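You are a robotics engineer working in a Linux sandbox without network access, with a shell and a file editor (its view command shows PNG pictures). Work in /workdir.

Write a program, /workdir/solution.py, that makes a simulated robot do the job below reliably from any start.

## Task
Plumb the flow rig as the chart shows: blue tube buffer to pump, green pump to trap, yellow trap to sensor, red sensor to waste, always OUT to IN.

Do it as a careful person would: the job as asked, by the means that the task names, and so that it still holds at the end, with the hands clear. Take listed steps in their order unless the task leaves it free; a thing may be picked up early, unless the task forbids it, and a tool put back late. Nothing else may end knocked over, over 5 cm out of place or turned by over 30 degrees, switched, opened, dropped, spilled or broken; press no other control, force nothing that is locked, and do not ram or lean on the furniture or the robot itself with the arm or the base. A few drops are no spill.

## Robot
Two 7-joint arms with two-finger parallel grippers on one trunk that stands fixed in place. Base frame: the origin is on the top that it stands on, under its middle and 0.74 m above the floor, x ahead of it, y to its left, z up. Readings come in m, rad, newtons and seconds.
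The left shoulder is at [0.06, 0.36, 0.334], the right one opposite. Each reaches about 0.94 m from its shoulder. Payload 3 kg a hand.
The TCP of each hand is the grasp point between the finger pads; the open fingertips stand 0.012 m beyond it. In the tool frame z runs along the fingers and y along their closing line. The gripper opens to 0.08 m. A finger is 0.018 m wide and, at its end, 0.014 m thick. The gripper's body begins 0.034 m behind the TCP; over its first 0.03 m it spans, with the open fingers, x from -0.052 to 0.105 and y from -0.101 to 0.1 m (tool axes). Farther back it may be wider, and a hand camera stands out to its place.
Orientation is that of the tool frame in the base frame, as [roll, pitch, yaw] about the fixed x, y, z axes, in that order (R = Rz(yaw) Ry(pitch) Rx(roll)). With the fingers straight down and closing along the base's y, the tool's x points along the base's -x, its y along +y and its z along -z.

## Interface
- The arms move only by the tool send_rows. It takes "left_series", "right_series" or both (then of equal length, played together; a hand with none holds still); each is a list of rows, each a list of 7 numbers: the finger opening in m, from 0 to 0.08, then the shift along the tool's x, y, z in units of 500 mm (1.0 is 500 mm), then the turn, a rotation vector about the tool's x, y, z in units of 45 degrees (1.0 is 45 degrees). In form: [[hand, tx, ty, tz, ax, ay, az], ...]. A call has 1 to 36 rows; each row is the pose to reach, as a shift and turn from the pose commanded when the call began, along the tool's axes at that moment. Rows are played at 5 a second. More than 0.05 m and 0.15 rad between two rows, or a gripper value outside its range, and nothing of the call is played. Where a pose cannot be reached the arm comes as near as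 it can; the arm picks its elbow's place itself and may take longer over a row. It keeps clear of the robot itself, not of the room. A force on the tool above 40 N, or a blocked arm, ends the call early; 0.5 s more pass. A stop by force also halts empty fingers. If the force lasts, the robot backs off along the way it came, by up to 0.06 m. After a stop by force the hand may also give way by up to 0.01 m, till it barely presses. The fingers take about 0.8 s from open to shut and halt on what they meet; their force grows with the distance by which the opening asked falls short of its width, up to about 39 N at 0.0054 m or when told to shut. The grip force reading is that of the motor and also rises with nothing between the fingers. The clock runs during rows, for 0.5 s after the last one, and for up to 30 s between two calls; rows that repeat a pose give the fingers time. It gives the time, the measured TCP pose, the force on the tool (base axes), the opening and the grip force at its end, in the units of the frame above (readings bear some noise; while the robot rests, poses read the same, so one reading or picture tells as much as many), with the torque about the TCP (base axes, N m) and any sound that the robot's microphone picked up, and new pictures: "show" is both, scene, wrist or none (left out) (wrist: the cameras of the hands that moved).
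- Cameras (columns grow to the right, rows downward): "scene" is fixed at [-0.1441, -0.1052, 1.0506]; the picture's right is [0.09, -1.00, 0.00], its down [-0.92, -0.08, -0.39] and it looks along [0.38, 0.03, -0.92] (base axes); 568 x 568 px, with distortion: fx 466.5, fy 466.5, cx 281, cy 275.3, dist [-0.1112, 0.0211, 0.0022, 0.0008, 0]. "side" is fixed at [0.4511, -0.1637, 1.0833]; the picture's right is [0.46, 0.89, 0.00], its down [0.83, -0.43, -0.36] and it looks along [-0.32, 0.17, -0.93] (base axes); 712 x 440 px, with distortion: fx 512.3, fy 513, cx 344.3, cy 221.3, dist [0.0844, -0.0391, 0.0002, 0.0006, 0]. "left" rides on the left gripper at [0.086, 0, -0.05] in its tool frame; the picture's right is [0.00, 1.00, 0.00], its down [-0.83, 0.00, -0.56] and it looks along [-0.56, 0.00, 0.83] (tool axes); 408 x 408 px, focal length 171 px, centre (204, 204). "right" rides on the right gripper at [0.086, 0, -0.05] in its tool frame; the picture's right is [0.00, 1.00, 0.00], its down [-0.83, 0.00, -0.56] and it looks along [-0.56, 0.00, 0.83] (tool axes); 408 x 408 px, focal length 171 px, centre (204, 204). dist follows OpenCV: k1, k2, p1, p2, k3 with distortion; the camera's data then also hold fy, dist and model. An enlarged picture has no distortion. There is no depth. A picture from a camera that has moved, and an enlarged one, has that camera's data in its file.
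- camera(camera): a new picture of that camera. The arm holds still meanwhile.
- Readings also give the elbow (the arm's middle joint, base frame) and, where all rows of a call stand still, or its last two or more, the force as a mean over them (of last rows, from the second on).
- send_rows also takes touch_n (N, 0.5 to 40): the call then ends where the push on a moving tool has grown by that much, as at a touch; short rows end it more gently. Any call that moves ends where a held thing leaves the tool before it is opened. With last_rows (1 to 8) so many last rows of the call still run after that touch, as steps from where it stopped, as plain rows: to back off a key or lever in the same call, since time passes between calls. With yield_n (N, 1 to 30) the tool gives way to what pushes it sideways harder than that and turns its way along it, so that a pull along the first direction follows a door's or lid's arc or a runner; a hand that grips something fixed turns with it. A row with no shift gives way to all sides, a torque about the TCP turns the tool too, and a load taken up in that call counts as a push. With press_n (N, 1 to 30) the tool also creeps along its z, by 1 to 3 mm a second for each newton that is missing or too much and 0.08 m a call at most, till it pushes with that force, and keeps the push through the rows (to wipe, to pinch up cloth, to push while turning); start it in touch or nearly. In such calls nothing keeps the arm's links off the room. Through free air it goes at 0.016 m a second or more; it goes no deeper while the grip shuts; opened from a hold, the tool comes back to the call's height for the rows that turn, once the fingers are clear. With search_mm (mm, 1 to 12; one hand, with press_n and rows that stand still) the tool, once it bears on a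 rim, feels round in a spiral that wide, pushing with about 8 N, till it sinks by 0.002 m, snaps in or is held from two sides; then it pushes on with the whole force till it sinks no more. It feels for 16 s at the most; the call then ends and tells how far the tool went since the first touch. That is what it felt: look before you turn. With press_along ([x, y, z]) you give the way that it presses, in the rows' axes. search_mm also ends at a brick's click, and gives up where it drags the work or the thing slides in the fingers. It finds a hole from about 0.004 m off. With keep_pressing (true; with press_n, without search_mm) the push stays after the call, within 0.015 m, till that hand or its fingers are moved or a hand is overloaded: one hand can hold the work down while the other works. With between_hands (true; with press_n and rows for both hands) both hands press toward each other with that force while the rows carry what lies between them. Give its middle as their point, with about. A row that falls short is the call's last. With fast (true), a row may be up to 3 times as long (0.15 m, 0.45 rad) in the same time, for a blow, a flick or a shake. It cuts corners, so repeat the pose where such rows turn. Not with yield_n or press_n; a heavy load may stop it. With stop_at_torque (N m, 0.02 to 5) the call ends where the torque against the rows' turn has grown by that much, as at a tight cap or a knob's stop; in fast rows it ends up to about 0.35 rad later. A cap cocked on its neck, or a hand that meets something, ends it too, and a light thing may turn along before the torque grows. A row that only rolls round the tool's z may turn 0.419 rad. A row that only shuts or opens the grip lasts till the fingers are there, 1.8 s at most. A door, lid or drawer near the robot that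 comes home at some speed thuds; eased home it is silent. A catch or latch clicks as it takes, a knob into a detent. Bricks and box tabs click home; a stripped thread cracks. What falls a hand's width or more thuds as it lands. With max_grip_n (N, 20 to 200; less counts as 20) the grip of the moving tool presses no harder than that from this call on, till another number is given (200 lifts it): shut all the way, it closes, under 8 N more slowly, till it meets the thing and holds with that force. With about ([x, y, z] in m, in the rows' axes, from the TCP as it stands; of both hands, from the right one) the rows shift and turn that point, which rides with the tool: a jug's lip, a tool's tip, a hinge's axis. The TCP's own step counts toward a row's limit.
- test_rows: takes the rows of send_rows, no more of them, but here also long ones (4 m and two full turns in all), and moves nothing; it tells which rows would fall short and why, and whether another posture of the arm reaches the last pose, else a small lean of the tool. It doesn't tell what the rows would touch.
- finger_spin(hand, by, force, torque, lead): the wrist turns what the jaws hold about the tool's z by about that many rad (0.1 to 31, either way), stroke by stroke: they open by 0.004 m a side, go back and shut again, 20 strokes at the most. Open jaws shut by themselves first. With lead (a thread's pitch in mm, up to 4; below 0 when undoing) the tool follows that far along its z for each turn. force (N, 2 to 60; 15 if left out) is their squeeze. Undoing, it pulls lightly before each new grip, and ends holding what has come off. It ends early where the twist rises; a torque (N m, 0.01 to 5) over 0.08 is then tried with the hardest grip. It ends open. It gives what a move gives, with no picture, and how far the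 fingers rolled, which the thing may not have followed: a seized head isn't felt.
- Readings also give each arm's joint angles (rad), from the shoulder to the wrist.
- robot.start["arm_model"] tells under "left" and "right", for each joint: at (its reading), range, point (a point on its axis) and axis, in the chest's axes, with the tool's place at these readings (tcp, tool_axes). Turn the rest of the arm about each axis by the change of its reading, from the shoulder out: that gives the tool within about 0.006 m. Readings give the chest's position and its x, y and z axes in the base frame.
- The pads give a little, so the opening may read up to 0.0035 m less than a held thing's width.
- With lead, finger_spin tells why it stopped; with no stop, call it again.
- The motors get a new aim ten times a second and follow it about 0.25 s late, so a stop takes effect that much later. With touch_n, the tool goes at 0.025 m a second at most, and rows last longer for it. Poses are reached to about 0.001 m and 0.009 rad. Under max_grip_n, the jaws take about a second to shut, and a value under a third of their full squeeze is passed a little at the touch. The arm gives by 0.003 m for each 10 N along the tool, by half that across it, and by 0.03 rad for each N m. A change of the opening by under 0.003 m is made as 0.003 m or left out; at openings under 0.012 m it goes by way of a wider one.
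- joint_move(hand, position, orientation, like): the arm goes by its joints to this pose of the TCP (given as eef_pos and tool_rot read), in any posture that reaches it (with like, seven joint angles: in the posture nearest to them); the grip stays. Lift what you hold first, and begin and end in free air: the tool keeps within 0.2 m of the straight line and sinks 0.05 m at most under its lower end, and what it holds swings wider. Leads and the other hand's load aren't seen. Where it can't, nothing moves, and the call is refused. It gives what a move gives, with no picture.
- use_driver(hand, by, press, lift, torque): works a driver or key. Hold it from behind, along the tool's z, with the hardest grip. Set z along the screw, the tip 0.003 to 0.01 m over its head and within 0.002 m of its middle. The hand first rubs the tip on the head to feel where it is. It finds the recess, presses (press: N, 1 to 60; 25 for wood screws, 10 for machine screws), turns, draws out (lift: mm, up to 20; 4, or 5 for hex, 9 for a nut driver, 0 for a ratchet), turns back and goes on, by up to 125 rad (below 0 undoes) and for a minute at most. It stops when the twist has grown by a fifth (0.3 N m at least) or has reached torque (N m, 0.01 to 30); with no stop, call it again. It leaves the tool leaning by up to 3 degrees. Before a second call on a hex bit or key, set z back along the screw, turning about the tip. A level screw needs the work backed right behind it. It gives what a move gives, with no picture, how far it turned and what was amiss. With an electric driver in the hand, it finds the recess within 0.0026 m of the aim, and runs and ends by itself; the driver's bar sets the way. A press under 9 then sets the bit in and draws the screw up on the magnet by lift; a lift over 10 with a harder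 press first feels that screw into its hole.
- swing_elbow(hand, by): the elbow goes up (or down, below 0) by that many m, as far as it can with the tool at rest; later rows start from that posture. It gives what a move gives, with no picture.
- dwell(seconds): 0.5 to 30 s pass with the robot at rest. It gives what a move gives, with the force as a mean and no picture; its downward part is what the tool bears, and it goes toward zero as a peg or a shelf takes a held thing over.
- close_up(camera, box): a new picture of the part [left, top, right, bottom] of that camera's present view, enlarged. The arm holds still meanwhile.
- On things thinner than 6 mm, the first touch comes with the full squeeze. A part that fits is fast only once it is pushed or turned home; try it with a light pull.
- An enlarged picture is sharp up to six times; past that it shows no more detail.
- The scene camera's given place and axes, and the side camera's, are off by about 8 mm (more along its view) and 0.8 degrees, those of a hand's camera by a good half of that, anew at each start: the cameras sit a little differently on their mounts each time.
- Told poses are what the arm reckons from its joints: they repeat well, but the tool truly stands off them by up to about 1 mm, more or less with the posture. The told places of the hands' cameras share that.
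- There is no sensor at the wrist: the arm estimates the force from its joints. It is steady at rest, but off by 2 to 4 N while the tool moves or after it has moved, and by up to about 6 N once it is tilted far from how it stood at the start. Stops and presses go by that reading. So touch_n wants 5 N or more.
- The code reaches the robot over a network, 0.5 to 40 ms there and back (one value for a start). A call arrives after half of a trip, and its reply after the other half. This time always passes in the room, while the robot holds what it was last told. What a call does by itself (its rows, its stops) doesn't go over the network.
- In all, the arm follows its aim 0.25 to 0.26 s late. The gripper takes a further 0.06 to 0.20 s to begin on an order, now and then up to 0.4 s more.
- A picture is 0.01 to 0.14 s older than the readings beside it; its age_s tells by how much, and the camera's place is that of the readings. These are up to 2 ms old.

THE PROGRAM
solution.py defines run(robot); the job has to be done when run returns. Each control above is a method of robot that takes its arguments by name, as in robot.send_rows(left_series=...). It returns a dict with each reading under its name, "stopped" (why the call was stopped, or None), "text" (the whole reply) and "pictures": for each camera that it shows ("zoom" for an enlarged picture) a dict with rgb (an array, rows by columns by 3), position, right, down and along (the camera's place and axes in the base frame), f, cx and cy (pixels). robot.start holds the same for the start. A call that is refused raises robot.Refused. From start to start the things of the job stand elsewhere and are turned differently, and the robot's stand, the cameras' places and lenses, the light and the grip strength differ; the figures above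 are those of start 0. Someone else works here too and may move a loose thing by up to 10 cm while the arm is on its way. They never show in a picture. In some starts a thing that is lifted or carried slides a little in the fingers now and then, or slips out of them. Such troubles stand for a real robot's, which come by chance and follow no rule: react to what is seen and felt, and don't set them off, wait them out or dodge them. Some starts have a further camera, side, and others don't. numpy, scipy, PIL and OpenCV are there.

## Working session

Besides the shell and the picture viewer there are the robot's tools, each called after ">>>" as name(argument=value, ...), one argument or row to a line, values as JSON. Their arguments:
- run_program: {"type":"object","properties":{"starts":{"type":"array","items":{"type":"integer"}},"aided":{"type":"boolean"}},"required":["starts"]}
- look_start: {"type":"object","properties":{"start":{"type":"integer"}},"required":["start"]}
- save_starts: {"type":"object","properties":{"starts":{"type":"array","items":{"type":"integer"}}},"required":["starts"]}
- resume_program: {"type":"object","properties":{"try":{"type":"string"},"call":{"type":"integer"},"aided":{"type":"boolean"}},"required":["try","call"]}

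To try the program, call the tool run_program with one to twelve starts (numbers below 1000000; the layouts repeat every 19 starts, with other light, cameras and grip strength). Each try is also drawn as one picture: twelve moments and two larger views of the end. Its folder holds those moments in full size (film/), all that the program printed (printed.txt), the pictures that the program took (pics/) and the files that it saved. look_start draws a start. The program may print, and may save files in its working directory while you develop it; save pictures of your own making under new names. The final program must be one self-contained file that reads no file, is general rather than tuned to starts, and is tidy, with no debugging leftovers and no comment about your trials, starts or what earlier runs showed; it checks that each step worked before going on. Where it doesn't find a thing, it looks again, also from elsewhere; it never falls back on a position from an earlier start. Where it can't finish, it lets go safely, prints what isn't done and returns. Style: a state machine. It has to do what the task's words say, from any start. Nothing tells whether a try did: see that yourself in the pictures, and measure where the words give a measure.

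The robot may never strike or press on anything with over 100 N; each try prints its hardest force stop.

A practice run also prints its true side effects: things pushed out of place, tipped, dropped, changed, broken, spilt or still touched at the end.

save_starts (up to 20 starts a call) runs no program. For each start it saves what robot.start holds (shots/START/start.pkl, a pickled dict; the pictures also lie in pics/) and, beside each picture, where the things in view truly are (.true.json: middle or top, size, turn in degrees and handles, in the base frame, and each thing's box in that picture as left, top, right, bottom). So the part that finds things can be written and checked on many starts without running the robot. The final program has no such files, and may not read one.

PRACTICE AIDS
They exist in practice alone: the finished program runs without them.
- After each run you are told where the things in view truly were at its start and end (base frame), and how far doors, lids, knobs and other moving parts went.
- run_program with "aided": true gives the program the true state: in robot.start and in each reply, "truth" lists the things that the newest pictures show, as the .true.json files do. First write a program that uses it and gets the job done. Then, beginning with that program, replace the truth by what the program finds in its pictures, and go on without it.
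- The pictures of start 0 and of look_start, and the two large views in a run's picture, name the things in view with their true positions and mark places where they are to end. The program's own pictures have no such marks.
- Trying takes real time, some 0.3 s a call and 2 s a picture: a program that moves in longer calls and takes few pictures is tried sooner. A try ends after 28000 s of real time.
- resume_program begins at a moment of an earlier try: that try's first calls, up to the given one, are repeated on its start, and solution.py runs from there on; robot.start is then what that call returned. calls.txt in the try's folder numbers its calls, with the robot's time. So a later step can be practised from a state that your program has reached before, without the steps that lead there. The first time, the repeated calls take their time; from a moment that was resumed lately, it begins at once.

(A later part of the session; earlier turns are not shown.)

```bash
cd /workdir && wc -l src/* && cat src/a_model.py && cat dev/build.sh dev/wrap.py
```

```text
  191 src/a_model.py
  381 src/b_see.py
  238 src/c_plan.py
  157 src/d_move.py
  693 src/e_job.py
 1660 total
"""Plumb the flow rig: join each module's OUT to the next one's IN with the tube of its colour.

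The program is a state machine (class Plumber). Each hand's camera is first calibrated on the
rig's ports. Then each connector is looked for, measured from three sides, gripped by its collar
(after being laid out afresh if it lies badly), carried to its port and pressed in until it snaps.
Lengths are in metres and angles in degrees, in the base frame unless a comment says otherwise.
"""
import contextlib
import itertools
from dataclasses import dataclass, field, replace

import cv2
import numpy as np
from scipy.optimize import least_squares
from scipy.spatial.transform import Rotation

# The job: the colour of each tube, the module whose OUT it leaves and the one whose IN it enters.
JOB = (("blue", "BUFFER", "PUMP"), ("green", "PUMP", "TRAP"),
       ("yellow", "TRAP", "SENSOR"), ("red", "SENSOR", "WASTE"))

# The build of the rig. Its frame: x into the panel, y along it to the left, z up from the table.
MODULES = ("BUFFER", "TRAP", "PUMP", "SENSOR", "WASTE")
MODULE_PITCH, MODULE_WIDTH, MODULE_DEPTH, MODULE_HEIGHT = 0.112, 0.096, 0.095, 0.085
MODULE_TOPS = {"BUFFER": (0.031, 0.19), "TRAP": (0.0185, 0.14), "PUMP": (0.031, 0.11),
               "SENSOR": (0.036, 0.098), "WASTE": (0.031, 0.19)}  # radius and height
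PORT_OFFSETS = {"IN": 0.026, "OUT": -0.026}  # a module's only port is in its middle
PORT_HEIGHT, PORT_HOLE, PORT_RING = 0.047, 0.0034, 0.0082
BAND_HEIGHT = 0.0745

# A connector along its axis, from its middle: (rear, front, radius) of each part.
COLLAR, RELIEF, NOSE = (-0.013, 0.011, 0.0065), (-0.021, -0.013, 0.0035), (0.011, 0.021, 0.003)
TUBE_RADIUS, TUBE_LENGTH = 0.0023, 0.36

# Paints after white balance: hue, its tolerance, and the saturations of "none" and "all".
PAINTS = {"blue": (226, 14, 0.20, 0.48), "green": (132, 30, 0.12, 0.32),
          "yellow": (46, 18, 0.30, 0.58), "red": (0, 20, 0.26, 0.54)}

UP = np.array([0.0, 0.0, 1.0])
CIRCLE = np.array([[np.cos(turn), np.sin(turn)] for turn in np.radians(np.arange(0, 360, 12))])


def unit(vector):
    return vector / np.linalg.norm(vector, axis=-1, keepdims=True)


def wrap(angle):
    return (angle + 180.0) % 360.0 - 180.0


def grid(*ranges):
    """All combinations of the values in the ranges, along a new last axis."""
    return np.stack(np.meshgrid(*ranges, indexing="ij"), axis=-1)


def attitude(yaw=0.0, pitch=0.0, roll=0.0):
    """The axes (as columns) of a thing that points along +x, turned left, nose up and rolled."""
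    return Rotation.from_euler("ZYX", [yaw, -pitch, roll], degrees=True).as_matrix()


def tool_axes(yaw=0.0, tilt=0.0, roll=0.0):
    """Fingers down and the camera behind them; a positive tilt points the fingers forward."""
    return attitude(yaw, tilt, roll) @ np.diag([-1.0, 1.0, -1.0])


def heading_of(direction):
    return np.degrees(np.arctan2(direction[1], direction[0]))


def pitch_of(direction):
    return np.degrees(np.arcsin(np.clip(direction[2], -1.0, 1.0)))


@dataclass(frozen=True)
class Port:
    """A port of the rig and the colour that belongs in it."""
    colour: str
    module: str
    kind: str

    def __str__(self):
        return f"{self.colour} tube in {self.module} {self.kind}"

    @property
    def partner(self):
        """The port for the tube's other end."""
        return next(port for port in PORTS if port.colour == self.colour and port != self)


PORTS = [Port(colour, module, kind) for colour, source, sink in JOB
         for module, kind in ((source, "OUT"), (sink, "IN"))]


@dataclass
class Pose:
    position: np.ndarray
    axes: np.ndarray

    def __matmul__(self, other):
        return Pose(self.place(other.position), self.axes @ other.axes)

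    def place(self, points):
        return self.position + np.asarray(points) @ self.axes.T

    def inverse(self):
        return Pose(-self.position @ self.axes, self.axes.T)

    def shifted(self, shift):
        return Pose(self.position + shift, self.axes)

    def drawn_back(self, distance):
        return self.shifted(-distance * self.axes[:, 2])

    def at_height(self, z):
        return self.shifted((z - self.position[2]) * UP)

    def is_near(self, other, distance, turn):
        return (np.linalg.norm(self.position - other.position) < distance
                and np.abs(self.axes - other.axes).max() < np.radians(turn))

    def towards(self, goal, step, turn=0.12):
        """Poses on the straight way to the goal, at most step (m) and turn (rad) apart."""
        shift = goal.position - self.position
        twist = Rotation.from_matrix(self.axes.T @ goal.axes).as_rotvec()
        count = int(max(np.linalg.norm(shift) / step, np.linalg.norm(twist) / turn)) + 1
        return [Pose(self.position + part * shift,
                     self.axes @ Rotation.from_rotvec(part * twist).as_matrix())
                for part in np.arange(1, count + 1) / count]


@dataclass
class Connector:
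    centre: np.ndarray
    axis: np.ndarray  # from the tube to the nose
    quality: float = 1.0

    def at(self, along):
        return self.centre + np.multiply.outer(along, self.axis)

    def rims(self, rear, front, radius):
        """Points round the two ends of a cylinder on the connector's axis."""
        side = unit(np.cross(self.axis, UP + [1e-3, 0.0, 0.0]))
        ring = CIRCLE @ np.array([side, np.cross(self.axis, side)])
        return (self.at([rear, front])[:, None] + radius * ring).reshape(-1, 3)


class Rig:
    """Where the rig stands: the middle of its panel's foot, and its turn."""

    def __init__(self, x, y, z, yaw):
        self.pose = np.array([x, y, z, yaw])
        self.origin, self.yaw, self.axes = self.pose[:3], yaw, attitude(yaw)
        self.inward = self.axes[:, 0]

    def to_base(self, points):
        return self.origin + np.asarray(points) @ self.axes.T

    def to_rig(self, points):
        return (np.asarray(points) - self.origin) @ self.axes

    @staticmethod
    def module_y(module):
        return MODULE_PITCH * ((len(MODULES) - 1) / 2 - MODULES.index(module))

    @classmethod
    def port_y(cls, port):
        paired = sum(other.module == port.module for other in PORTS) > 1
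        return cls.module_y(port.module) + paired * PORT_OFFSETS[port.kind]

    def mouth(self, port):
        return self.to_base([0.0, self.port_y(port), PORT_HEIGHT])

    def seat(self, port):
        """A connector that is home in this port."""
        return Connector(self.mouth(port) - COLLAR[1] * self.inward, self.inward)

    def clearance(self, points, plugged):
        """The least distance of the points from the rig and from the plugged connectors."""
        half = self.module_y(MODULES[0]) + MODULE_PITCH / 2
        reach = (COLLAR[1] - RELIEF[0]) / 2
        # Upright blocks: middle x and y, half length and width, a radius round that, and height.
        blocks = [(MODULE_DEPTH / 2, 0.0, MODULE_DEPTH / 2, half, 0.0, MODULE_HEIGHT)]
        blocks += [(0.046, self.module_y(module), 0.0, 0.0, radius, height)
                   for module, (radius, height) in MODULE_TOPS.items()]
        blocks += [(-reach, self.port_y(port), reach, COLLAR[2], 0.0, PORT_HEIGHT + COLLAR[2])
                   for port in plugged]
        blocks, local = np.array(blocks), self.to_rig(points)[:, None]
        beside = np.maximum(np.abs(local[..., :2] - blocks[:, :2]) - blocks[:, 2:4], 0.0)
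        beside = np.maximum(np.linalg.norm(beside, axis=-1) - blocks[:, 4], 0.0)
        return float(np.hypot(beside, np.maximum(local[..., 2] - blocks[:, 5], 0.0)).min())


cd /workdir
cat src/a_model.py src/b_see.py src/c_plan.py src/d_move.py src/e_job.py > dev/clean.py
if [ "$1" = final ]; then cp dev/clean.py solution.py; else cat dev/clean.py dev/wrap.py > solution.py; fi
python3 -m py_compile solution.py && wc -l solution.py


# ======================= development logging (not part of the final program) =======================
import pickle as _pk, time as _tm, traceback as _tb
np.set_printoptions(precision=4, suppress=True, linewidth=200)
_LOG = {'views': [], 'events': []}
_F = open('dev.txt', 'w')
def _say(*a):
    print(*a, file=_F, flush=True)
_PL = [None]; _LIMIT = 1400
class _Spy:
    def __init__(s, r): s._r = r; s.start = r.start; s.Refused = r.Refused; s.truth = None; s.n = 0
    def __getattr__(s, k):
        f = getattr(s._r, k)
        def g(**kw):
            r = f(**kw); s.n += 1
            if r.get('time_s', 0) > _LIMIT: raise RuntimeError('dev time limit')
            s.t = r.get('time_s', 0)
            if r.get('truth'): s.truth = r['truth']
            if k in ('camera', 'close_up'):
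                s.pic = list(r['pictures'].values())[0]
            elif k == 'test_rows':
                if 'fall short' in r['text']: _say('      test no:', r['text'][28:130])
            else:
                h = kw.get('hand') or ('left' if 'left_series' in kw else 'right')
                ex = [l for l in r['text'].split('\n') if not l.startswith(("left_", "right_", "chest", "time_s", "head")) and "joints allow" not in l]
                R = Rotation.from_euler('xyz', r[h + '_tool_rot']).as_matrix() @ np.diag([-1., 1, -1])
                e = Rotation.from_matrix(R).as_euler('ZYX', degrees=True) * [1, -1, 1]
                _say(f"    #{s.n} {r['time_s']} {k[:4]} {h[0]} {[a for a in kw if a.endswith('_n')] or ''} p", np.array(r[h + '_eef_pos']), np.round(e, 1), 'F', r[h + '_contact_force'], 'w', r[h + '_width'], 'q', np.round(r[h + '_joint angles'], 1), 'ey', r[h + '_elbow'][1], ' | '.join(ex)[:330])
            return r
        return g
_look = Arm.look
def _look2(self, points=None):
    v = _look(self, points); pl = _PL[0]
    ok, jpg = cv2.imencode('.png', np.ascontiguousarray(self.robot.pic['rgb'][..., ::-1]))
    g = pl.grip
    _LOG['views'].append(dict({k: x for k, x in self.robot.pic.items() if k != 'rgb'}, png=jpg, n=self.robot.n, cam=self.name, state=pl._state, pos=self.pose.position, axes=self.pose.axes, mount=self.mount, white=self.white, rig=None if self.rig is None else self.rig.pose, truth=self.robot.truth, colour=pl.effort and pl.effort.port.colour, port=pl.effort and PORTS.index(pl.effort.port), held=g and (g.held.position.copy(), g.held.axes), plugged=[PORTS.index(p) for p in pl.plugged], target=pl.target))
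    _say(f'    #{self.robot.n} view {len(_LOG["views"]) - 1}')
    return v
Arm.look = _look2
_fit = fit_connector
def fit_connector(views, colour, guess, spread, rounds=2):
    c = _fit(views, colour, guess, spread, rounds)
    if len(views) == 1: _say('      fit', colour, np.round((c.centre - guess.centre) * 1000, 1), round(heading_of(c.axis) - heading_of(guess.axis), 1), round(c.quality, 2))
    return c
_mh = measure_held
def measure_held(view, colour, expected):
    p = _mh(view, colour, expected)
    ts = [t for t in _PL[0].robot.truth or [] if t['name'] == colour + ' connector']
    t = min(ts, key=lambda t: np.linalg.norm(np.array(t['centre']) - expected.position)) if ts else None
    _say('      held', None if p is None else (np.round((p.position - expected.position) * 1000, 1), round(pitch_of(p.axes[:, 0]))), 'true', t and (np.round((np.array(t['centre']) - expected.position) * 1000, 1), t['tilt'] - 90))
    return p
pl_lines = lambda p: p.lines and not p.connectors
def _wrap_state(name):
    f = getattr(Plumber, name)
    def g(self):
        self._state = name; t = _tm.process_time()
        _say(name.upper(), self.effort and self.effort.port, self.arm and self.arm.name)
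        n0 = self.robot.n
        try: r = f(self)
        except (Setback, self.robot.Refused) as e: _say('  SETBACK', e); raise
        finally: _LOG['events'].append((name, self.effort and PORTS.index(self.effort.port), n0))
        if name == 'find_the_rig':
            for a in self.arms: _say('  rig', a.rig and a.rig.pose, a.mount)
        if name == 'seek': _say('  target', self.target)
        if name == 'follow_tube' and pl_lines(self): _say('  conn', self.lines[0][0].centre, round(heading_of(self.lines[0][0].axis)), 0, 0.0)
        if name == 'lay_out': _say('  end', self.target)
        if name == 'survey':
            for c in self.connectors: _say('  conn', c.centre, round(heading_of(c.axis)), round(pitch_of(c.axis)), round(c.quality, 2))
            for t_ in self.robot.truth or []:
                if t_['name'] == self.effort.port.colour + ' connector': _say('  true', t_['centre'], wrap(t_['yaw'] + 90), t_['tilt'] - 90)
        if name == 'choose_grip' and r.__name__ == 'hover':
            q = self.grip; e = Rotation.from_matrix(q.pose.axes @ np.diag([-1., 1, -1])).as_euler('ZYX', degrees=True) * [1, -1, 1]
            _say('  grip', q.pose.position, np.round(e), 'spot', round(q.spot, 3), 'open', round(q.opening, 3), 'cost', round(q.cost, 2), 'plug' if q.fit_to_plug else '', 'side', np.round(q.sidestep[:2] * 1000))
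        if _tm.process_time() - t > 2: _say('  cpu', round(_tm.process_time() - t, 1))
        return r
    g.__name__ = name
    setattr(Plumber, name, g)
for _n in 'clear_the_way find_the_rig choose_port seek survey follow_tube choose_grip hover take lay_out carry aim press inspect reseat recover finish'.split():
    if hasattr(Plumber, _n): _wrap_state(_n)
def run(robot):
    pl = _PL[0] = Plumber(_Spy(robot))
    try:
        pl.run()
    except Exception:
        _say(_tb.format_exc()); print(_tb.format_exc()[-500:] if 'dev time' not in _tb.format_exc() else 'DEV LIMIT')
    ev = _LOG['events']
    print(' '.join(f"{k}:" + ''.join({'seek': 's', 'survey': 'v', 'follow_tube': 'f', 'take': 't', 'lay_out': 'L', 'regrip': 'r', 'press': 'P', 'recover': '!', 'inspect': 'I', 'reseat': 'R'}.get(n, '') for n, p, _ in ev if p == k) for k in range(8)))
    _pk.dump(_LOG, open('log.pkl', 'wb'))
```

```bash
cd /workdir && cat src/c_plan.py
```

```text
# ---------------------------------------------------------------------------------------------
# Planning grips
# ---------------------------------------------------------------------------------------------

PLUG_SPOT = -0.007  # where along a connector it is held for plugging
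MOST_LEAN = 36.0
SHOULDER = np.array([0.06, 0.36, 0.334])  # the left one
HOVER = 0.04
PAD_HALF, PAD_TIP, PAD_THICKNESS = 0.009, 0.012, 0.014
STIFF_LENGTH = 0.06  # so much tube turns with the hand; the rest trails like a rope
WRIST_BACK = 0.21  # from the tool's point to the wrist
# Level shifts, forward and sideways, at which the fingers may come down beside a hanging tube.
SIDESTEPS = grid(0.008 * np.arange(-4, 5), 0.006 * np.arange(-5, 6), [0.0]).reshape(-1, 3)

# Points on the underside of the hand's body, its sensor box, its camera and the wrist (tool axes).
_ACROSS = np.linspace(-0.1, 0.1, 21)
_ROUND = np.array([attitude(yaw)[:, 0] for yaw in range(0, 360, 30)])
HAND_BODY = np.concatenate([points.reshape(-1, 3) for points in (
    grid([-0.019, 0.0, 0.019], _ACROSS, [-0.034]), grid([-0.03, 0.03], _ACROSS[::2], [-0.07]),
    grid([-0.052], [-0.016, 0.0, 0.016], [-0.049, -0.086]),
    grid([0.0975], [-0.02, 0.0, 0.02], [-0.055]), grid([0.074, 0.109], [-0.02, 0.02], [-0.07]),
    0.045 * _ROUND - 0.107 * UP, 0.055 * _ROUND - 0.16 * UP, 0.075 * _ROUND - WRIST_BACK * UP)])


def hand_points(pose, opening):
    sides = np.array([-1.0, 1.0])
    faces = np.outer(sides, opening / 2 + np.array([0, PAD_THICKNESS])).ravel()
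    tips = grid(PAD_HALF * sides, faces, [PAD_TIP, -0.005])
    roots = grid(0.011 * sides, sides * (opening / 2 + 0.026), [-0.03])
    return pose.place(np.concatenate([tips.reshape(-1, 3), roots.reshape(-1, 3), HAND_BODY]))


def lowest_height(axes):
    """The height of the tool's point at which the fingertips just clear the table."""
    return PAD_TIP * abs(axes[2, 2]) + PAD_HALF * abs(axes[2, 0]) + 0.0008


def trunk_gap(pose, side):
    """How much room the trunk leaves the wrist of the arm on that side, up to what is ample."""
    x, y, _ = pose.drawn_back(WRIST_BACK).position
    return min(x + 0.6 * max(abs(side * y + 0.03) - 0.05, 0.0), 0.15)


def strain(pose, side):
    """The cost of a pose near the limits of the arm on that side; infinite well beyond them."""
    wrist, hand = (pose.drawn_back(back).position * [1, side, 1] for back in (WRIST_BACK, 0.11))
    yaw = side * heading_of(-pose.axes[:, 0])
    leeway = min(np.linalg.norm(wrist - SHOULDER) - 0.27,  # the elbow folds no further
                 np.linalg.norm((hand - SHOULDER * [1, -1, 1])[:2]) - 0.195,  # the other arm's foot
                 np.linalg.norm(hand[:2]) - 0.13,  # the trunk
                 wrist[0] + 0.4 * wrist[1] - 0.0018 * yaw - 0.02)  # the hand turns no further
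    if leeway < -0.04:
        return np.inf
    return (60.0 * max(0.025 - leeway, 0.0) + 15.0 * (0.15 - trunk_gap(pose, side))
            + 0.015 * max(abs(yaw) - 35.0, 0.0))


def intrusion(points, radii, half_x, half_y, bottom):
    """How far balls at these points (tool axes) reach into a box that comes down to bottom."""
    x, y, z = np.moveaxis(points, -1, 0)
    inside = np.minimum.reduce([half_x - np.abs(x), half_y - np.abs(y), bottom - z]) + radii
    return inside.max(axis=-1, initial=0.0)


@dataclass
class Grip:
    """A way to take hold of a connector, or of its tube at the distance -spot behind it."""
    connector: Connector
    spot: float
    point: np.ndarray
    pose: Pose
    opening: float
    held: Pose  # of the connector in the tool's frame, once the jaws have turned it into line
    cost: float = 0.0
    fit_to_plug: bool = False
    presses: int = 0
    sidestep: np.ndarray = field(default_factory=lambda: np.zeros(3))

    @property
    def crest(self):
        """The height at which the fingertips pass over what is to be gripped."""
        return self.point[2] + (COLLAR[2] if self.on_collar else RELIEF[2]) + 0.0015

    @property
    def way_in(self):
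        """Poses that lead down at the sidestep, level to above the grip, and down to it."""
        rise = self.crest + lowest_height(self.pose.axes) - self.pose.position[2]
        near = self.pose.drawn_back(rise / -self.pose.axes[2, 2])
        slide = [near.shifted(self.sidestep), near] if self.sidestep.any() else []
        return [self.pose.drawn_back(HOVER).shifted(self.sidestep), *slide, self.pose]

    @property
    def on_collar(self):
        return self.spot > RELIEF[0]

    @property
    def trailing(self):
        """The length of tube that trails between the stiff piece in the hand and the connector."""
        return max(-self.spot - STIFF_LENGTH, 0.0)

    @property
    def facing(self):
        """Whether the nose points away from the camera, as it must for plugging."""
        return self.held.axes[0, 0] < 0

    @property
    def lean(self):
        """How far the fingers point toward the nose; that keeps the hand off the rig's bottles."""
        return pitch_of(self.held.axes[:, 0])

    @property
    def by_the_rim(self):
        """Whether the collar has slid so far forward that a push would pull it from the jaws."""
        return self.held.inverse().position[0] < COLLAR[0] - 0.003

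    @property
    def widths(self):
        """The least and the most that the jaws read when they hold this and nothing else."""
        return 0.009 if self.on_collar else 0.0015, 0.0135 if self.spot > -0.03 else 0.0075


def make_grip(connector, spot, point, way, yaw, tilt, lift):
    """The grip at a point where connector or tube runs along way, the hand turned by yaw."""
    axes = tool_axes(yaw, tilt)
    pose = Pose(np.r_[point[:2], max(point[2] + lift, lowest_height(axes))], axes)
    heading = yaw if abs(wrap(yaw - heading_of(way))) < 90 else yaw + 180
    lying = Pose(point, attitude(heading, pitch_of(way) if spot > RELIEF[0] else 0.0))
    skew = np.radians(wrap(heading - heading_of(way)))
    width = 2 * COLLAR[2] if spot > RELIEF[0] - PAD_HALF else 2 * RELIEF[2]
    opening = width / np.cos(skew) + 2 * PAD_HALF * abs(np.tan(skew)) + 0.008
    held = pose.inverse() @ lying.shifted(-spot * lying.axes[:, 0])
    return Grip(connector, spot, point, pose, opening, held, 1.4 * abs(skew))


def plan_way_in(grip, cloud, rig, plugged):
    """Choose the grip's sidestep. Returns the cost of the tubes that the hand meets on its way.

    A tube that hangs well above the connector is nudged aside by the fingers' outsides."""
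    points, radii = grip.pose.inverse().place(cloud[:, :3]), cloud[:, 3]
    fingers = np.array([PAD_HALF + 0.001, grip.opening / 2 + PAD_THICKNESS + 0.001, PAD_TIP])
    body = max(intrusion(points, radii, 0.02, 0.1, -0.034),
               intrusion(points - [0.092, 0.0, 0.0], radii, 0.02, 0.02, -0.055))
    lying = cloud[:, 2] < grip.crest + 0.005
    tips = intrusion(points[lying], radii[lying], *fingers)
    cost = 30 * min(body, 0.03) + 1500 * min(tips, 0.004)
    hanging = ~lying & (np.abs(points[:, :2]).max(axis=1) < 0.065)
    shifts = SIDESTEPS @ attitude(heading_of(-grip.pose.axes[:, 0])).T
    met = intrusion(points[hanging] - (shifts @ grip.pose.axes)[:, None], radii[hanging] + 0.001,
                    *fingers)
    price = 35 + 4000 * max(rig.to_rig(grip.point)[0] + 0.075, 0.0)  # dear where tubes begin
    costs = 1200 * np.minimum(met, 0.005) + price * np.linalg.norm(shifts, axis=1)
    for index in np.argsort(costs)[:12]:
        grip.sidestep = shifts[index]
        if all(rig.clearance(hand_points(pose, grip.opening), plugged) > 0.003
               for pose in grip.way_in[:-1]):
            return cost + costs[index]
    return np.inf


def room_at_port(grip, rig, port):
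    """How far the hand stays off the rig when it pushes the connector home; 0 if it can't."""
    if not grip.facing or abs(grip.spot - PLUG_SPOT) > 0.004 or grip.lean > MOST_LEAN:
        return 0.0
    home = Pose(rig.seat(port).centre, rig.axes) @ grip.held.inverse()
    return rig.clearance(home.place(HAND_BODY), ())


def winding_risk(point, port, clouds, rig, plugged):
    """The tube that would be lost to detours if it were lifted here, inside other tubes' loops.

    It passes under such a loop, so it gets wound round it when it is carried out over it."""
    own, risk = [rig.port_y(end) for end in (port, port.partner)], 0.0
    for other in plugged:
        low, high = sorted(rig.port_y(end) for end in (other, other.partner))
        apart = max(low - max(own), min(own) - high)
        if other.kind == "IN" and other.partner in plugged and apart > 0.0:
            cloud = clouds[other.colour]
            abreast = cloud[np.abs(cloud[:, 1] - point[1]) < 0.01, 0]
            if abreast.min() < point[0] if len(abreast) else low < rig.to_rig(point)[1] < high:
                risk += apart
    return risk


def grips_at(connector, spot, point, way, port, cloud, rig, plugged):
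    """Every grip at one place that keeps the hand off the rig, with its cost."""
    manners = [(tilt, 0.007) for tilt in (-28.0, -15.0, 0.0, 13.0)]  # tilt and lift
    skews = (-45, -30, -15, 0, 15, 30, 45)
    if spot > RELIEF[0]:
        manners += [(tilt, 0.009) for tilt in (7.0, 18.0, 22.0, 26.0, 30.0)] + [(0.0, 0.0103)]
        skews = range(-40, 41, 10)
    for flip, skew, (tilt, lift) in itertools.product((0, 180), skews, manners):
        yaw = wrap(heading_of(way) + flip + skew)
        if abs(yaw) > 115:
            continue
        grip = make_grip(connector, spot, point, way, yaw, tilt, lift)
        room = rig.clearance(hand_points(grip.pose, grip.opening), plugged)
        if room < 0.003:
            continue
        spare = room_at_port(grip, rig, port) if lift < 0.01 else 0.0
        grip.fit_to_plug = spare > 0.004 and (spot == PLUG_SPOT or abs(skew) < 15)
        grip.cost += plan_way_in(grip, cloud, rig, plugged) + 0.06 * max(abs(skew) - 30, 0)
        grip.cost += 100 * max(0.007 - room, 0) + 0.004 * abs(tilt - 13.0) + (lift > 0.01)
        grip.cost += 40 * abs(spot - PLUG_SPOT) if grip.on_collar else 2.0 - 15 * spot
        grip.cost += 12 * grip.trailing
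        grip.cost += 60 * max(0.0075 - spare, 0.0) + 0.08 * max(grip.lean - 27.0, 0.0)
        grip.cost += 1.2 * (not grip.fit_to_plug)
        grip.cost += (1.5 if grip.trailing else 3.5) * (not grip.facing)
        yield grip


def line_behind(connector, cloud):
    """(spot, point, way to the nose) along a connector and the tube behind it."""
    spots = (0.017, 0.011, 0.005, -0.001, PLUG_SPOT, -0.0105, -0.016, -0.021)
    return ([(spot, connector.at(spot), connector.axis) for spot in spots]
            + [(-distance, point, way) for distance, point, way in trace_tube(connector, cloud)])


def line_from_port(port, clouds, rig):
    """The same along a tube from its plugged end, as far as it meets no other tube."""
    others = np.concatenate([cloud for colour, cloud in clouds.items() if colour != port.colour])
    line = []
    for distance, point, way in trace_tube(rig.seat(port), clouds[port.colour], TUBE_LENGTH - 0.07):
        if np.linalg.norm(others[:, :2] - point[:2], axis=1).min(initial=1.0) < 0.005:
            break
        line.append((distance - TUBE_LENGTH, point, -way))
    return line


def possible_grips(connector, line, port, clouds, rig, plugged):
    """The grips along a line that leads to this connector."""
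    own = clouds[port.colour]
    others = [cloud for colour, cloud in clouds.items() if colour != port.colour]
    for spot, point, way in line:
        if -0.25 < spot < COLLAR[1]:
            near = np.array([place for along, place, _ in line if abs(along - spot) < 0.06])
            apart = np.linalg.norm((own[:, None, :3] - near) * [1, 1, 0.3], axis=2).min(axis=1)
            cloud = np.concatenate([own[apart > 0.007], *others])
            yield from grips_at(connector, spot, point, way, port, cloud, rig, plugged)
```

```bash
cd /workdir && cat src/d_move.py
```

```text
# ---------------------------------------------------------------------------------------------
# Moving
# ---------------------------------------------------------------------------------------------

CAMERA_PLACE = np.array([0.086, 0.0, -0.05])
CAMERA_AXES = np.array([[0.0, 1.0, 0.0], [-0.827, 0.0, -0.563], [-0.563, 0.0, 0.827]])
CAMERA_FOCAL, CAMERA_SIZE = 171.0, 408
PARK_JOINTS = [0.95, -0.26, -0.55, 1.75, -0.14, 1.62, 0.41]  # the shoulder turned out of the way
WORK_JOINTS = [1.2, -0.3, 0.0, 2.55, 0.0, 0.95, 1.1]  # the elbow on top
TRAVEL_HEIGHTS = (0.076, 0.11, 0.14, 0.18, 0.22)


class Setback(Exception):
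    """A step didn't work; the message says how."""


class Arm:
    """One arm with its hand and camera. side is +1 for the left arm and -1 for the right."""

    def __init__(self, robot, readings, name, side):
        self.robot, self.readings, self.name, self.side = robot, readings, name, side
        self.opening = min(readings[name + "_width"], 0.08)
        self.mount, self.white, self.rig = np.zeros(6), None, None
        self.park_pose = Pose(np.array([0.52, 0.22 * side, 0.55]), tool_axes())
        self.ready_pose = Pose(np.array([0.25, -0.02 * side, 0.29]), tool_axes())
        self.heard, self.heard_pop = "", False

    @property
    def pose(self):
        turn = Rotation.from_euler("xyz", self.readings[self.name + "_tool_rot"])
        return Pose(np.array(self.readings[self.name + "_eef_pos"]), turn.as_matrix())

    @property
    def width(self):
        return self.readings[self.name + "_width"]

    @property
    def twisted(self):
        """Whether upper arm or forearm has crept round so far that it may run out of travel."""
        joints = self.readings[self.name + "_joint angles"]
        return abs(joints[2]) > 0.6 or abs(joints[4]) > 1.5

    @property
    def load(self):
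        return np.linalg.norm(self.readings[self.name + "_contact_force"])

    def note(self, reply):
        self.readings.update(reply)
        self.heard = str(reply.get("heard", ""))
        self.heard_pop |= "pop" in self.heard
        return reply

    def series(self, poses):
        back, rows = self.pose.inverse(), []
        for pose in poses:
            local = back @ pose
            turn = Rotation.from_matrix(local.axes).as_rotvec() / (np.pi / 4)
            among_tubes = self.opening == 0.08 and pose.position[2] < 0.1  # don't spread there
            opening = min(self.width, 0.08) if among_tubes else self.opening
            rows.append([float(value) for value in (opening, *local.position / 0.5, *turn)])
        return {self.name + "_series": rows}

    def send(self, poses, **options):
        return self.note(self.robot.send_rows(**self.series(poses), **options))

    def path(self, goals, step):
        return [pose for start, goal in zip((self.pose, *goals), goals)
                for pose in start.towards(goal, step)]

    def move(self, *goals, step=0.04):
        """Go through free air from goal to goal and come to rest at the last."""
        poses = self.path(goals, step) + [goals[-1]] * 2
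        for first in range(0, len(poses), 36):
            stopped = self.send(poses[first:first + 36])["stopped"]
            if stopped:
                raise Setback(stopped)

    def haul(self, goals, limit, retreat):
        """Draw a tube slowly from goal to goal, and tell whether it came along.

        If it catches, the hand goes back the way it came, by retreat (m) at most."""
        poses, passed = self.path(goals, 0.02), [self.pose]
        while poses:
            stopped = self.send(poses[:36], touch_n=limit)["stopped"]
            count = np.argmin([self.miss(pose) for pose in poses[:36]]) + 1 if stopped else 36
            passed += poses[:count]
            if stopped and "as much as was asked" not in stopped:
                raise Setback(stopped)
            if stopped and self.load > limit - 1.5:
                self.move(*passed[-2::-1][:round(retreat / 0.02)], step=0.02)
                return False
            poses = self.path(poses[count:], 0.025)
        self.move(goals[-1])
        return True

    def raise_whole(self, height):
        """Turn the whole arm about its shoulder, till the hand is that high; the wrist rests."""
        shoulder = Pose(SHOULDER * [1, self.side, 1], np.eye(3))
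        poses = [shoulder @ Pose(np.zeros(3), attitude(roll=-self.side * roll))
                 @ shoulder.inverse() @ self.pose for roll in range(0, 60, 4)]
        self.move(*[pose for pose in poses if pose.position[2] < height])

    def miss(self, goal):
        """How far the fingertips and the hand are from where they should be."""
        probes = np.array([[0.0, 0.0, 0.0], [0.0, 0.1, -0.03], [0.1, 0.0, -0.05]])
        return np.linalg.norm(self.pose.place(probes) - goal.place(probes), axis=1).max()

    def feel_to(self, *goals):
        """Go slowly from goal to goal, ending at a touch. Returns how far short the hand is."""
        poses = self.path(goals, max(0.005, self.miss(goals[-1]) / 30)) + [goals[-1]]
        self.send(poses[:36], touch_n=7.0)
        return np.linalg.norm(self.pose.position - goals[-1].position)

    def push(self, poses, direction, force=30, **options):
        """Go through the poses while pushing firmly that way. Returns whether something snapped."""
        along = (direction @ self.pose.axes).tolist()
        self.send(poses, press_n=force, press_along=along, **options)
        return "snap" in self.heard

    def set_opening(self, opening):
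        self.opening = opening
        self.send([self.pose] * 2)

    def can_reach(self, *poses):
        return "fall short" not in self.robot.test_rows(**self.series(poses))["text"]

    def swing_to(self, pose, joints):
        """Go by the joints to a pose high above the rig, into the posture nearest the given one."""
        turn = Rotation.from_matrix(pose.axes).as_euler("xyz")
        reply = self.note(self.robot.joint_move(hand=self.name, position=pose.position.tolist(),
                                                orientation=turn.tolist(), like=joints))
        if reply["stopped"] or self.miss(pose) > 0.02:
            raise Setback(reply["stopped"] or f"the {self.name} arm fell short")

    def look(self, points=None):
        """A picture from this hand's camera, enlarged about the points if any are given."""
        if points is None:
            picture = self.note(self.robot.camera(camera=self.name))["pictures"][self.name]
        else:
            local = self.pose.inverse().place(points) - CAMERA_PLACE - self.mount[:3]
            local = local @ CAMERA_AXES.T
            pixels = CAMERA_SIZE / 2 + CAMERA_FOCAL * local[:, :2] / np.maximum(local[:, 2:], 0.02)
            pixels = np.clip(pixels, 0, CAMERA_SIZE)
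            half = max(np.ptp(pixels, axis=0).max(), CAMERA_SIZE / 6) / 2
            middle = np.clip((pixels.min(0) + pixels.max(0)) / 2, half, CAMERA_SIZE - half)
            box = [int(value) for value in (*(middle - half), *(middle + half))]
            picture = self.note(self.robot.close_up(camera=self.name, box=box))["pictures"]["zoom"]
        if self.white is None:
            self.white = white_of(picture)
        return View(picture, self.pose.axes, self.mount, self.white)


def around(point, reach, height=0.0):
    """The corners of a box about a point."""
    return point + grid([-reach, reach], [-reach, reach], [-height, height]).reshape(-1, 3)
```

```bash
cd /workdir && sed -n 1,330p src/e_job.py
```

```text
# ---------------------------------------------------------------------------------------------
# The state machine
# ---------------------------------------------------------------------------------------------

MOST_LOOKS = 16  # for one port
MOST_IDLE_LOOKS = 3
MOST_INSPECTIONS = 12
MOST_SETBACKS = 30
PLUGGING_LIMIT = 0.1  # how far toward its own side an arm can plug
# Places (x, y, tilt) by way of which the left hand may travel; leaning back unwinds the arm.
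DETOURS = ([], [(0.215, -0.04, 8.0)], [(0.22, -0.04, -10.0)])
# How the left hand may turn and roll to get at a port, plainest first; the right one mirrors it.
APPROACHES = np.array([(0, 0), (0, 8), (0, -8), (0, 15), (0, -15), (0, 22), (0, -22), (-2, -15),
                       (-2, -22), (-3.5, -22), (-3.5, -28)])
# Turns and slopes about a port's mouth that free a connector which sticks half way.
ROCKING = [(0, 0), (0, 0), (0, 0), (0, 2), (0, 4), (0, 6), (0, 8), (0, 8), (3, 6), (3, 3), (0, 3),
           (-3, 3), (-3, 0), (0, -2), (0, -4), (0, -4), (0, -1)]


@dataclass
class Effort:
    """What has been tried for the port in hand."""
    port: Port
    looks: int = 0
    idle_looks: int = 0  # since the tube was last moved
    snags: int = 0
    rechecked: bool = False
    stuck: set = field(default_factory=set)  # arms that found no good grip as things lie
    too_short: set = field(default_factory=set)  # arms that didn't reach the port
    bad_grips: list = field(default_factory=list)
    used_spots: list = field(default_factory=list)


class Plumber:
    """Each state is a method that returns the next state; None ends the job."""

    def __init__(self, robot):
        self.robot = robot
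        readings = dict(robot.start)
        self.arms = [Arm(robot, readings, "left", 1), Arm(robot, readings, "right", -1)]
        self.arm = None  # the arm at work; the other one is parked
        self.plugged, self.given_up = set(), []
        self.effort = self.grip = self.overview = self.target = self.failed_state = None
        self.crept, self.reseated = [], []  # ports whose connector has crept out a little
        self.connectors, self.lines, self.clouds = [], [], {}
        self.setbacks = self.inspections = 0
        self.verified = False

    def run(self):
        state = self.clear_the_way
        while state is not None and self.setbacks < MOST_SETBACKS + 5:
            try:
                state = state()
            except (Setback, self.robot.Refused) as setback:
                print(f"{state.__name__}: {setback}")
                self.setbacks += 1
                self.failed_state, state = state, self.recover
        missing = [str(port) for port in PORTS if port not in self.plugged]
        print("Not done: " + "; ".join(missing) if missing else "All four tubes are plugged in.")

    # --- getting about ------------------------------------------------------------------------

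    @property
    def rig(self):
        return self.arm.rig

    @property
    def popped(self):
        """Whether a connector was heard to come out since the last inspection."""
        return any(arm.heard_pop for arm in self.arms) and self.inspections < MOST_INSPECTIONS

    def other_arm(self):
        return self.arms[self.arm is self.arms[0]]

    def room(self, pose):
        """How far the hand and the connector in it would be from the rig at this pose."""
        if self.rig is None:
            return np.inf
        points = hand_points(pose, self.arm.opening)
        if self.holding() and self.grip.on_collar:
            points = np.r_[points, (pose @ self.grip.held).place([[NOSE[1], 0.0, -NOSE[2]]])]
        return self.rig.clearance(points, self.plugged)

    def slack(self, pose):
        """The length of tube to spare between the hand at this pose and the end that is plugged."""
        if not self.holding() or self.effort.port.partner not in self.plugged:
            return np.inf
        held, stub = min(self.grip.spot, RELIEF[0]), 0.03  # the tube leaves each hold straight
        tail = (pose @ self.grip.held).place([held - stub, 0.0, 0.0])
        root = self.rig.seat(self.effort.port.partner).at(RELIEF[0] - stub)
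        return TUBE_LENGTH + held + RELIEF[0] - 2 * stub - np.linalg.norm(tail - root)

    def routes(self, goal):
        """Ways to the goal that pass over the tubes and clear the rig, the most direct first."""
        here, side = self.arm.pose, self.arm.side
        gap = min(trunk_gap(here, side), trunk_gap(goal, side)) - 0.008
        margin = min(0.005, self.room(here), self.room(goal)) - 0.001
        spare = min(0.0, self.slack(here), self.slack(goal)) - 0.015
        choices = [TRAVEL_HEIGHTS] if self.holding() else [TRAVEL_HEIGHTS[1:], TRAVEL_HEIGHTS[:1]]
        if here.is_near(goal, 0.025, 20) and min(here.position[2], goal.position[2]) > 0.04:
            yield [goal]
        for heights, detour in itertools.product(choices, DETOURS):
            for height, slant in itertools.product(heights, (False, True)):
                start, end = (pose.drawn_back(rise / -pose.axes[2, 2]) if slant else
                              pose.shifted(rise * UP) for pose in (here, goal)
                              for rise in [max(height - pose.position[2], 0.0)])
                middle = [Pose(np.array([x, y * side, height]), tool_axes(0.0, tilt))
                          for x, y, tilt in detour]
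                way = [here, start, *middle, end, goal]
                legs = [(a, b) for a, b in zip(way, way[1:]) if not a.is_near(b, 0.002, 0.5)]
                if all(self.room(pose) > margin and self.slack(pose) > spare
                       and trunk_gap(pose, side) > gap
                       for a, b in legs for pose in a.towards(b, 0.015)):
                    yield [b for _, b in legs[:-1]] + [goal]
                    break

    def route(self, goal, *then):
        """A way to the goal that the arm can follow, also on through further poses; or None."""
        return next((way for way in self.routes(goal) if self.arm.can_reach(*way, *then)), None)

    def travel(self, goal):
        """Go to the goal, or as near to it as the arm comes."""
        way = self.route(goal) or [*self.routes(goal), None][0]
        if way is None:
            raise Setback("there is no clear way")
        self.follow(*way)

    def follow(self, *way):
        """Go along a way; with a tube in the hand, gently enough not to pull the others out.

        A tube that catches with one end plugged may be winding round another one. It is taken
        all the way back, to be drawn out from the plugged side."""
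        if not (self.holding() and self.plugged):
            return self.arm.move(*way, step=0.025 if self.holding() else 0.04)
        effort = self.effort
        winding = effort.port.partner in self.plugged and self.grip.spot > -0.1
        limit = min(6.0 + 1.5 * effort.snags ** 2, 30.0)
        if not self.arm.haul(way, limit, 0.5 if winding else 0.04):
            effort.snags += 1
            effort.idle_looks = MOST_IDLE_LOOKS * winding
            self.note_bad_grip()
            self.put_down()
            raise Setback("the tube is caught")

    def first_in_reach(self, options, approach):
        """The first option with a pose that the hand gets to by way of approach(option)."""
        failed = []
        for option in options:
            if len(failed) < 40 and not any(option.pose.is_near(pose, 0.02, 3) for pose in failed):
                if self.route(approach(option), option.pose):
                    return option
                failed.append(option.pose)
        return None

    def come_up(self):
        """Bring the working hand up to its ready pose, in a posture with the elbow on top."""
        arm = self.arm
        if arm.miss(arm.ready_pose) > 0.01:
            self.travel(arm.ready_pose)
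        if arm.pose.position[2] < 0.24:
            arm.raise_whole(0.31)
        if arm.pose.position[2] < 0.24:
            raise Setback("the hand doesn't come up")
        if arm.twisted or arm.miss(arm.ready_pose) > 0.01:
            arm.swing_to(arm.ready_pose, WORK_JOINTS)

    def put_arm_away(self):
        if self.arm is not None:
            self.come_up()
            self.arm.swing_to(self.arm.park_pose, PARK_JOINTS)
            self.arm = None

    def take_arm(self, arm):
        if arm is not self.arm:
            self.put_arm_away()
            self.arm = arm
            arm.swing_to(arm.ready_pose, WORK_JOINTS)

    def look(self, points=None):
        """A picture from the working hand, without the connectors that are plugged in."""
        view = self.arm.look(points)
        for port in self.plugged:
            view.hide(self.rig.seat(port).rims(RELIEF[0], COLLAR[1], COLLAR[2] + 0.0015))
        return view

    def holding(self):
        return (self.grip is not None and self.arm.opening == 0.0
                and self.arm.width > self.grip.widths[0])

    def let_go(self, gap=0.011):
        """Open the fingers by that much and draw the hand back along them."""
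        self.grip = None
        self.arm.set_opening(float(np.clip(self.arm.width + gap, 0.018, 0.08)))
        self.arm.move(self.arm.pose.drawn_back(0.024), step=0.012)

    def put_down(self):
        """Lower what the hand holds to just above the table, and let go of it."""
        if self.holding():
            self.arm.feel_to(self.arm.pose.at_height(0.028))
        self.grip = None
        self.arm.set_opening(max(self.arm.opening, 0.025))

    def back_off(self):
        """Get the hand out of a tight place, by the first of a few ways that is free."""
        here = self.arm.pose
        goals = [here.shifted(shift) for shift in (
            [0.015, 0.0, 0.025], [0.0, 0.0, 0.03], [-0.02, 0.0, 0.02], [-0.02, 0.0, 0.0],
            [0.0, -0.04 * np.sign(here.position[1]), 0.01])]
        for goal in sorted(goals, key=lambda goal: -min(self.room(goal), 0.006)):
            if self.room(goal) > 0.0:
                with contextlib.suppress(Setback):
                    return self.arm.move(goal, step=0.015)

    def can_plug(self, arm):
        return (arm.side * self.rig.mouth(self.effort.port)[1] < PLUGGING_LIMIT
                and arm.name not in self.effort.too_short)

    # --- getting ready ------------------------------------------------------------------------

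    def clear_the_way(self):
        """Park both hands high above the far side of the table."""
        for arm in sorted(self.arms, key=lambda arm: arm.side * arm.pose.position[1]):
            x, y, z = arm.pose.position
            arm.opening = 0.08
            arm.move(Pose(np.array([min(x, 0.54), y, max(z, 0.42)]), tool_axes()), arm.park_pose)
            arm.swing_to(arm.park_pose, PARK_JOINTS)
        return self.find_the_rig

    def find_the_rig(self):
        """With each hand: find the rig, then calibrate the camera on its ports."""
        for arm in self.arms:
            for y, tilt in ((0.0, 12.0), (-0.08, 5.0), (0.05, 20.0)):
                if arm.rig is None:
                    self.take_arm(arm)
                    self.come_up()
                    arm.move(Pose(np.array([0.23, y * arm.side, 0.24]), tool_axes(0.0, tilt)))
                    self.calibrate_arm(arm, find_rig(arm.look()))
            if arm.rig is None:
                print(f"The {arm.name} camera doesn't find the rig.")
                return self.finish
        return self.choose_port

    def calibrate_arm(self, arm, rough):
        if rough is None:
            return
        arm.rig, views, side, result = rough, [], arm.side, None
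        try:
            for y, z, yaw, tilt, roll in ((0.03, 0.11, -30, 10, 0), (-0.04, 0.11, 25, 10, 0),
                                          (-0.14, 0.11, 0, 20, 0), (-0.10, 0.16, 0, -10, 15)):
                self.travel(Pose(rough.to_base([-0.065, y * side, z]),
                                 tool_axes(rough.yaw + yaw * side, tilt, roll * side)))
                field_of_view = CAMERA_PLACE + around(UP, 0.82) @ CAMERA_AXES
                views.append(arm.look(arm.pose.place(field_of_view)))
            result = calibrate(views, rough)
        finally:
            arm.mount, arm.rig = result or (np.zeros(6), None)

    # --- finding a connector ------------------------------------------------------------------

    def choose_port(self):
        """Take the tubes in their order; a port that was given up gets a second turn at the end."""
        waiting = [port for port in PORTS
                   if port not in self.plugged and self.given_up.count(port) < 2]
        if self.crept and not waiting:
            return self.reseat
        if self.popped or not (waiting or self.verified or self.inspections >= MOST_INSPECTIONS):
            return self.inspect
        if not waiting:
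            return self.finish
        self.effort = Effort(min(waiting, key=self.given_up.count))
        return self.seek

    def lag(self, end, ends):
        """How far this end of the tube lies from the side that belongs to the port in hand.

        Each end goes to the port on its own side, so that the tube doesn't get twisted."""
        port = self.effort.port
        side = np.sign(self.rig.port_y(port) - self.rig.port_y(port.partner)) * self.rig.axes[:, 1]
        return max(other.centre @ side for other in ends) - end.centre @ side

    def seek(self):
        """Look over the whole table for a loose end of the right colour, and choose an arm."""
        effort, arm = self.effort, self.arm
        if self.popped:
            return self.inspect
        if effort.looks >= MOST_LOOKS:
            self.given_up.append(effort.port)
            return self.choose_port
        arm.opening = 0.08
        if arm.twisted:
            self.come_up()
        y = (0.0, -0.1, 0.04)[effort.looks // 2 % 3] * arm.side
        self.travel(Pose(np.array([self.rig.origin[0] - 0.02, y, 0.24]), tool_axes(0.0, -20.0)))
        self.overview = self.look()
        if effort.idle_looks >= MOST_IDLE_LOOKS and effort.port.partner in self.plugged:
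            return self.follow_tube
        loose = [port for port in (effort.port, effort.port.partner) if port not in self.plugged]
        ends = spot_connectors([self.overview], effort.port.colour, self.rig, (-0.4, 0.4),
                               (COLLAR[2],), 0.3)[:len(loose)]
        ends = [end for end in ends if end.quality > ends[0].quality - 0.25]
        if not ends:
            self.target = self.rig.to_base([-0.1, (0.0, 0.17, -0.17)[effort.looks % 3], 0.0])
            return self.survey
        if effort.looks == 0 and effort.port.partner not in self.given_up:
            # The farther port comes first: then the leading end tows the other one behind it.
            middle = np.mean([end.centre[1] for end in ends])
            effort.port = max(loose, key=lambda port: abs(self.rig.mouth(port)[1] - middle))
        ends = sorted(ends, key=lambda end: self.lag(end, ends))
        end = ends[effort.looks // 4 % len(ends)]
        close = [one.centre for one in ends if np.linalg.norm(one.centre - end.centre) < 0.1]
        self.target = np.mean(close, axis=0)
        self.take_arm(min(self.arms, key=lambda arm: self.arm_cost(arm, end.centre)))
        return self.survey

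    def arm_cost(self, arm, place):
        """Arms work best on the side away from them; the one that can plug is preferred."""
        ys = arm.side * np.array([place[1], self.rig.mouth(self.effort.port)[1]])
        hardship = strain(Pose(place + 0.008 * UP, tool_axes(0.0, 13.0)), arm.side)
        return (20.0 * (arm.name in self.effort.stuck) + 2.0 * (not self.can_plug(arm))
                + 2.0 * min(hardship, 4.0)
                + 0.5 * (arm is not self.arm) + 8.0 * max(*ys, 0.03))

    def measure(self):
        """Measure the connectors and the tubes about the target from three sides."""
        effort, side, views = self.effort, self.arm.side, []
        effort.looks += 1
        effort.idle_looks += 1
        self.arm.opening = 0.08
        x, y = self.rig.origin[0], -side * np.clip(-side * self.target[1], 0.0, 0.12)
        area = around(np.array([min(self.target[0] - 0.02, x - 0.11), self.target[1], 0.0]), 0.125)
```

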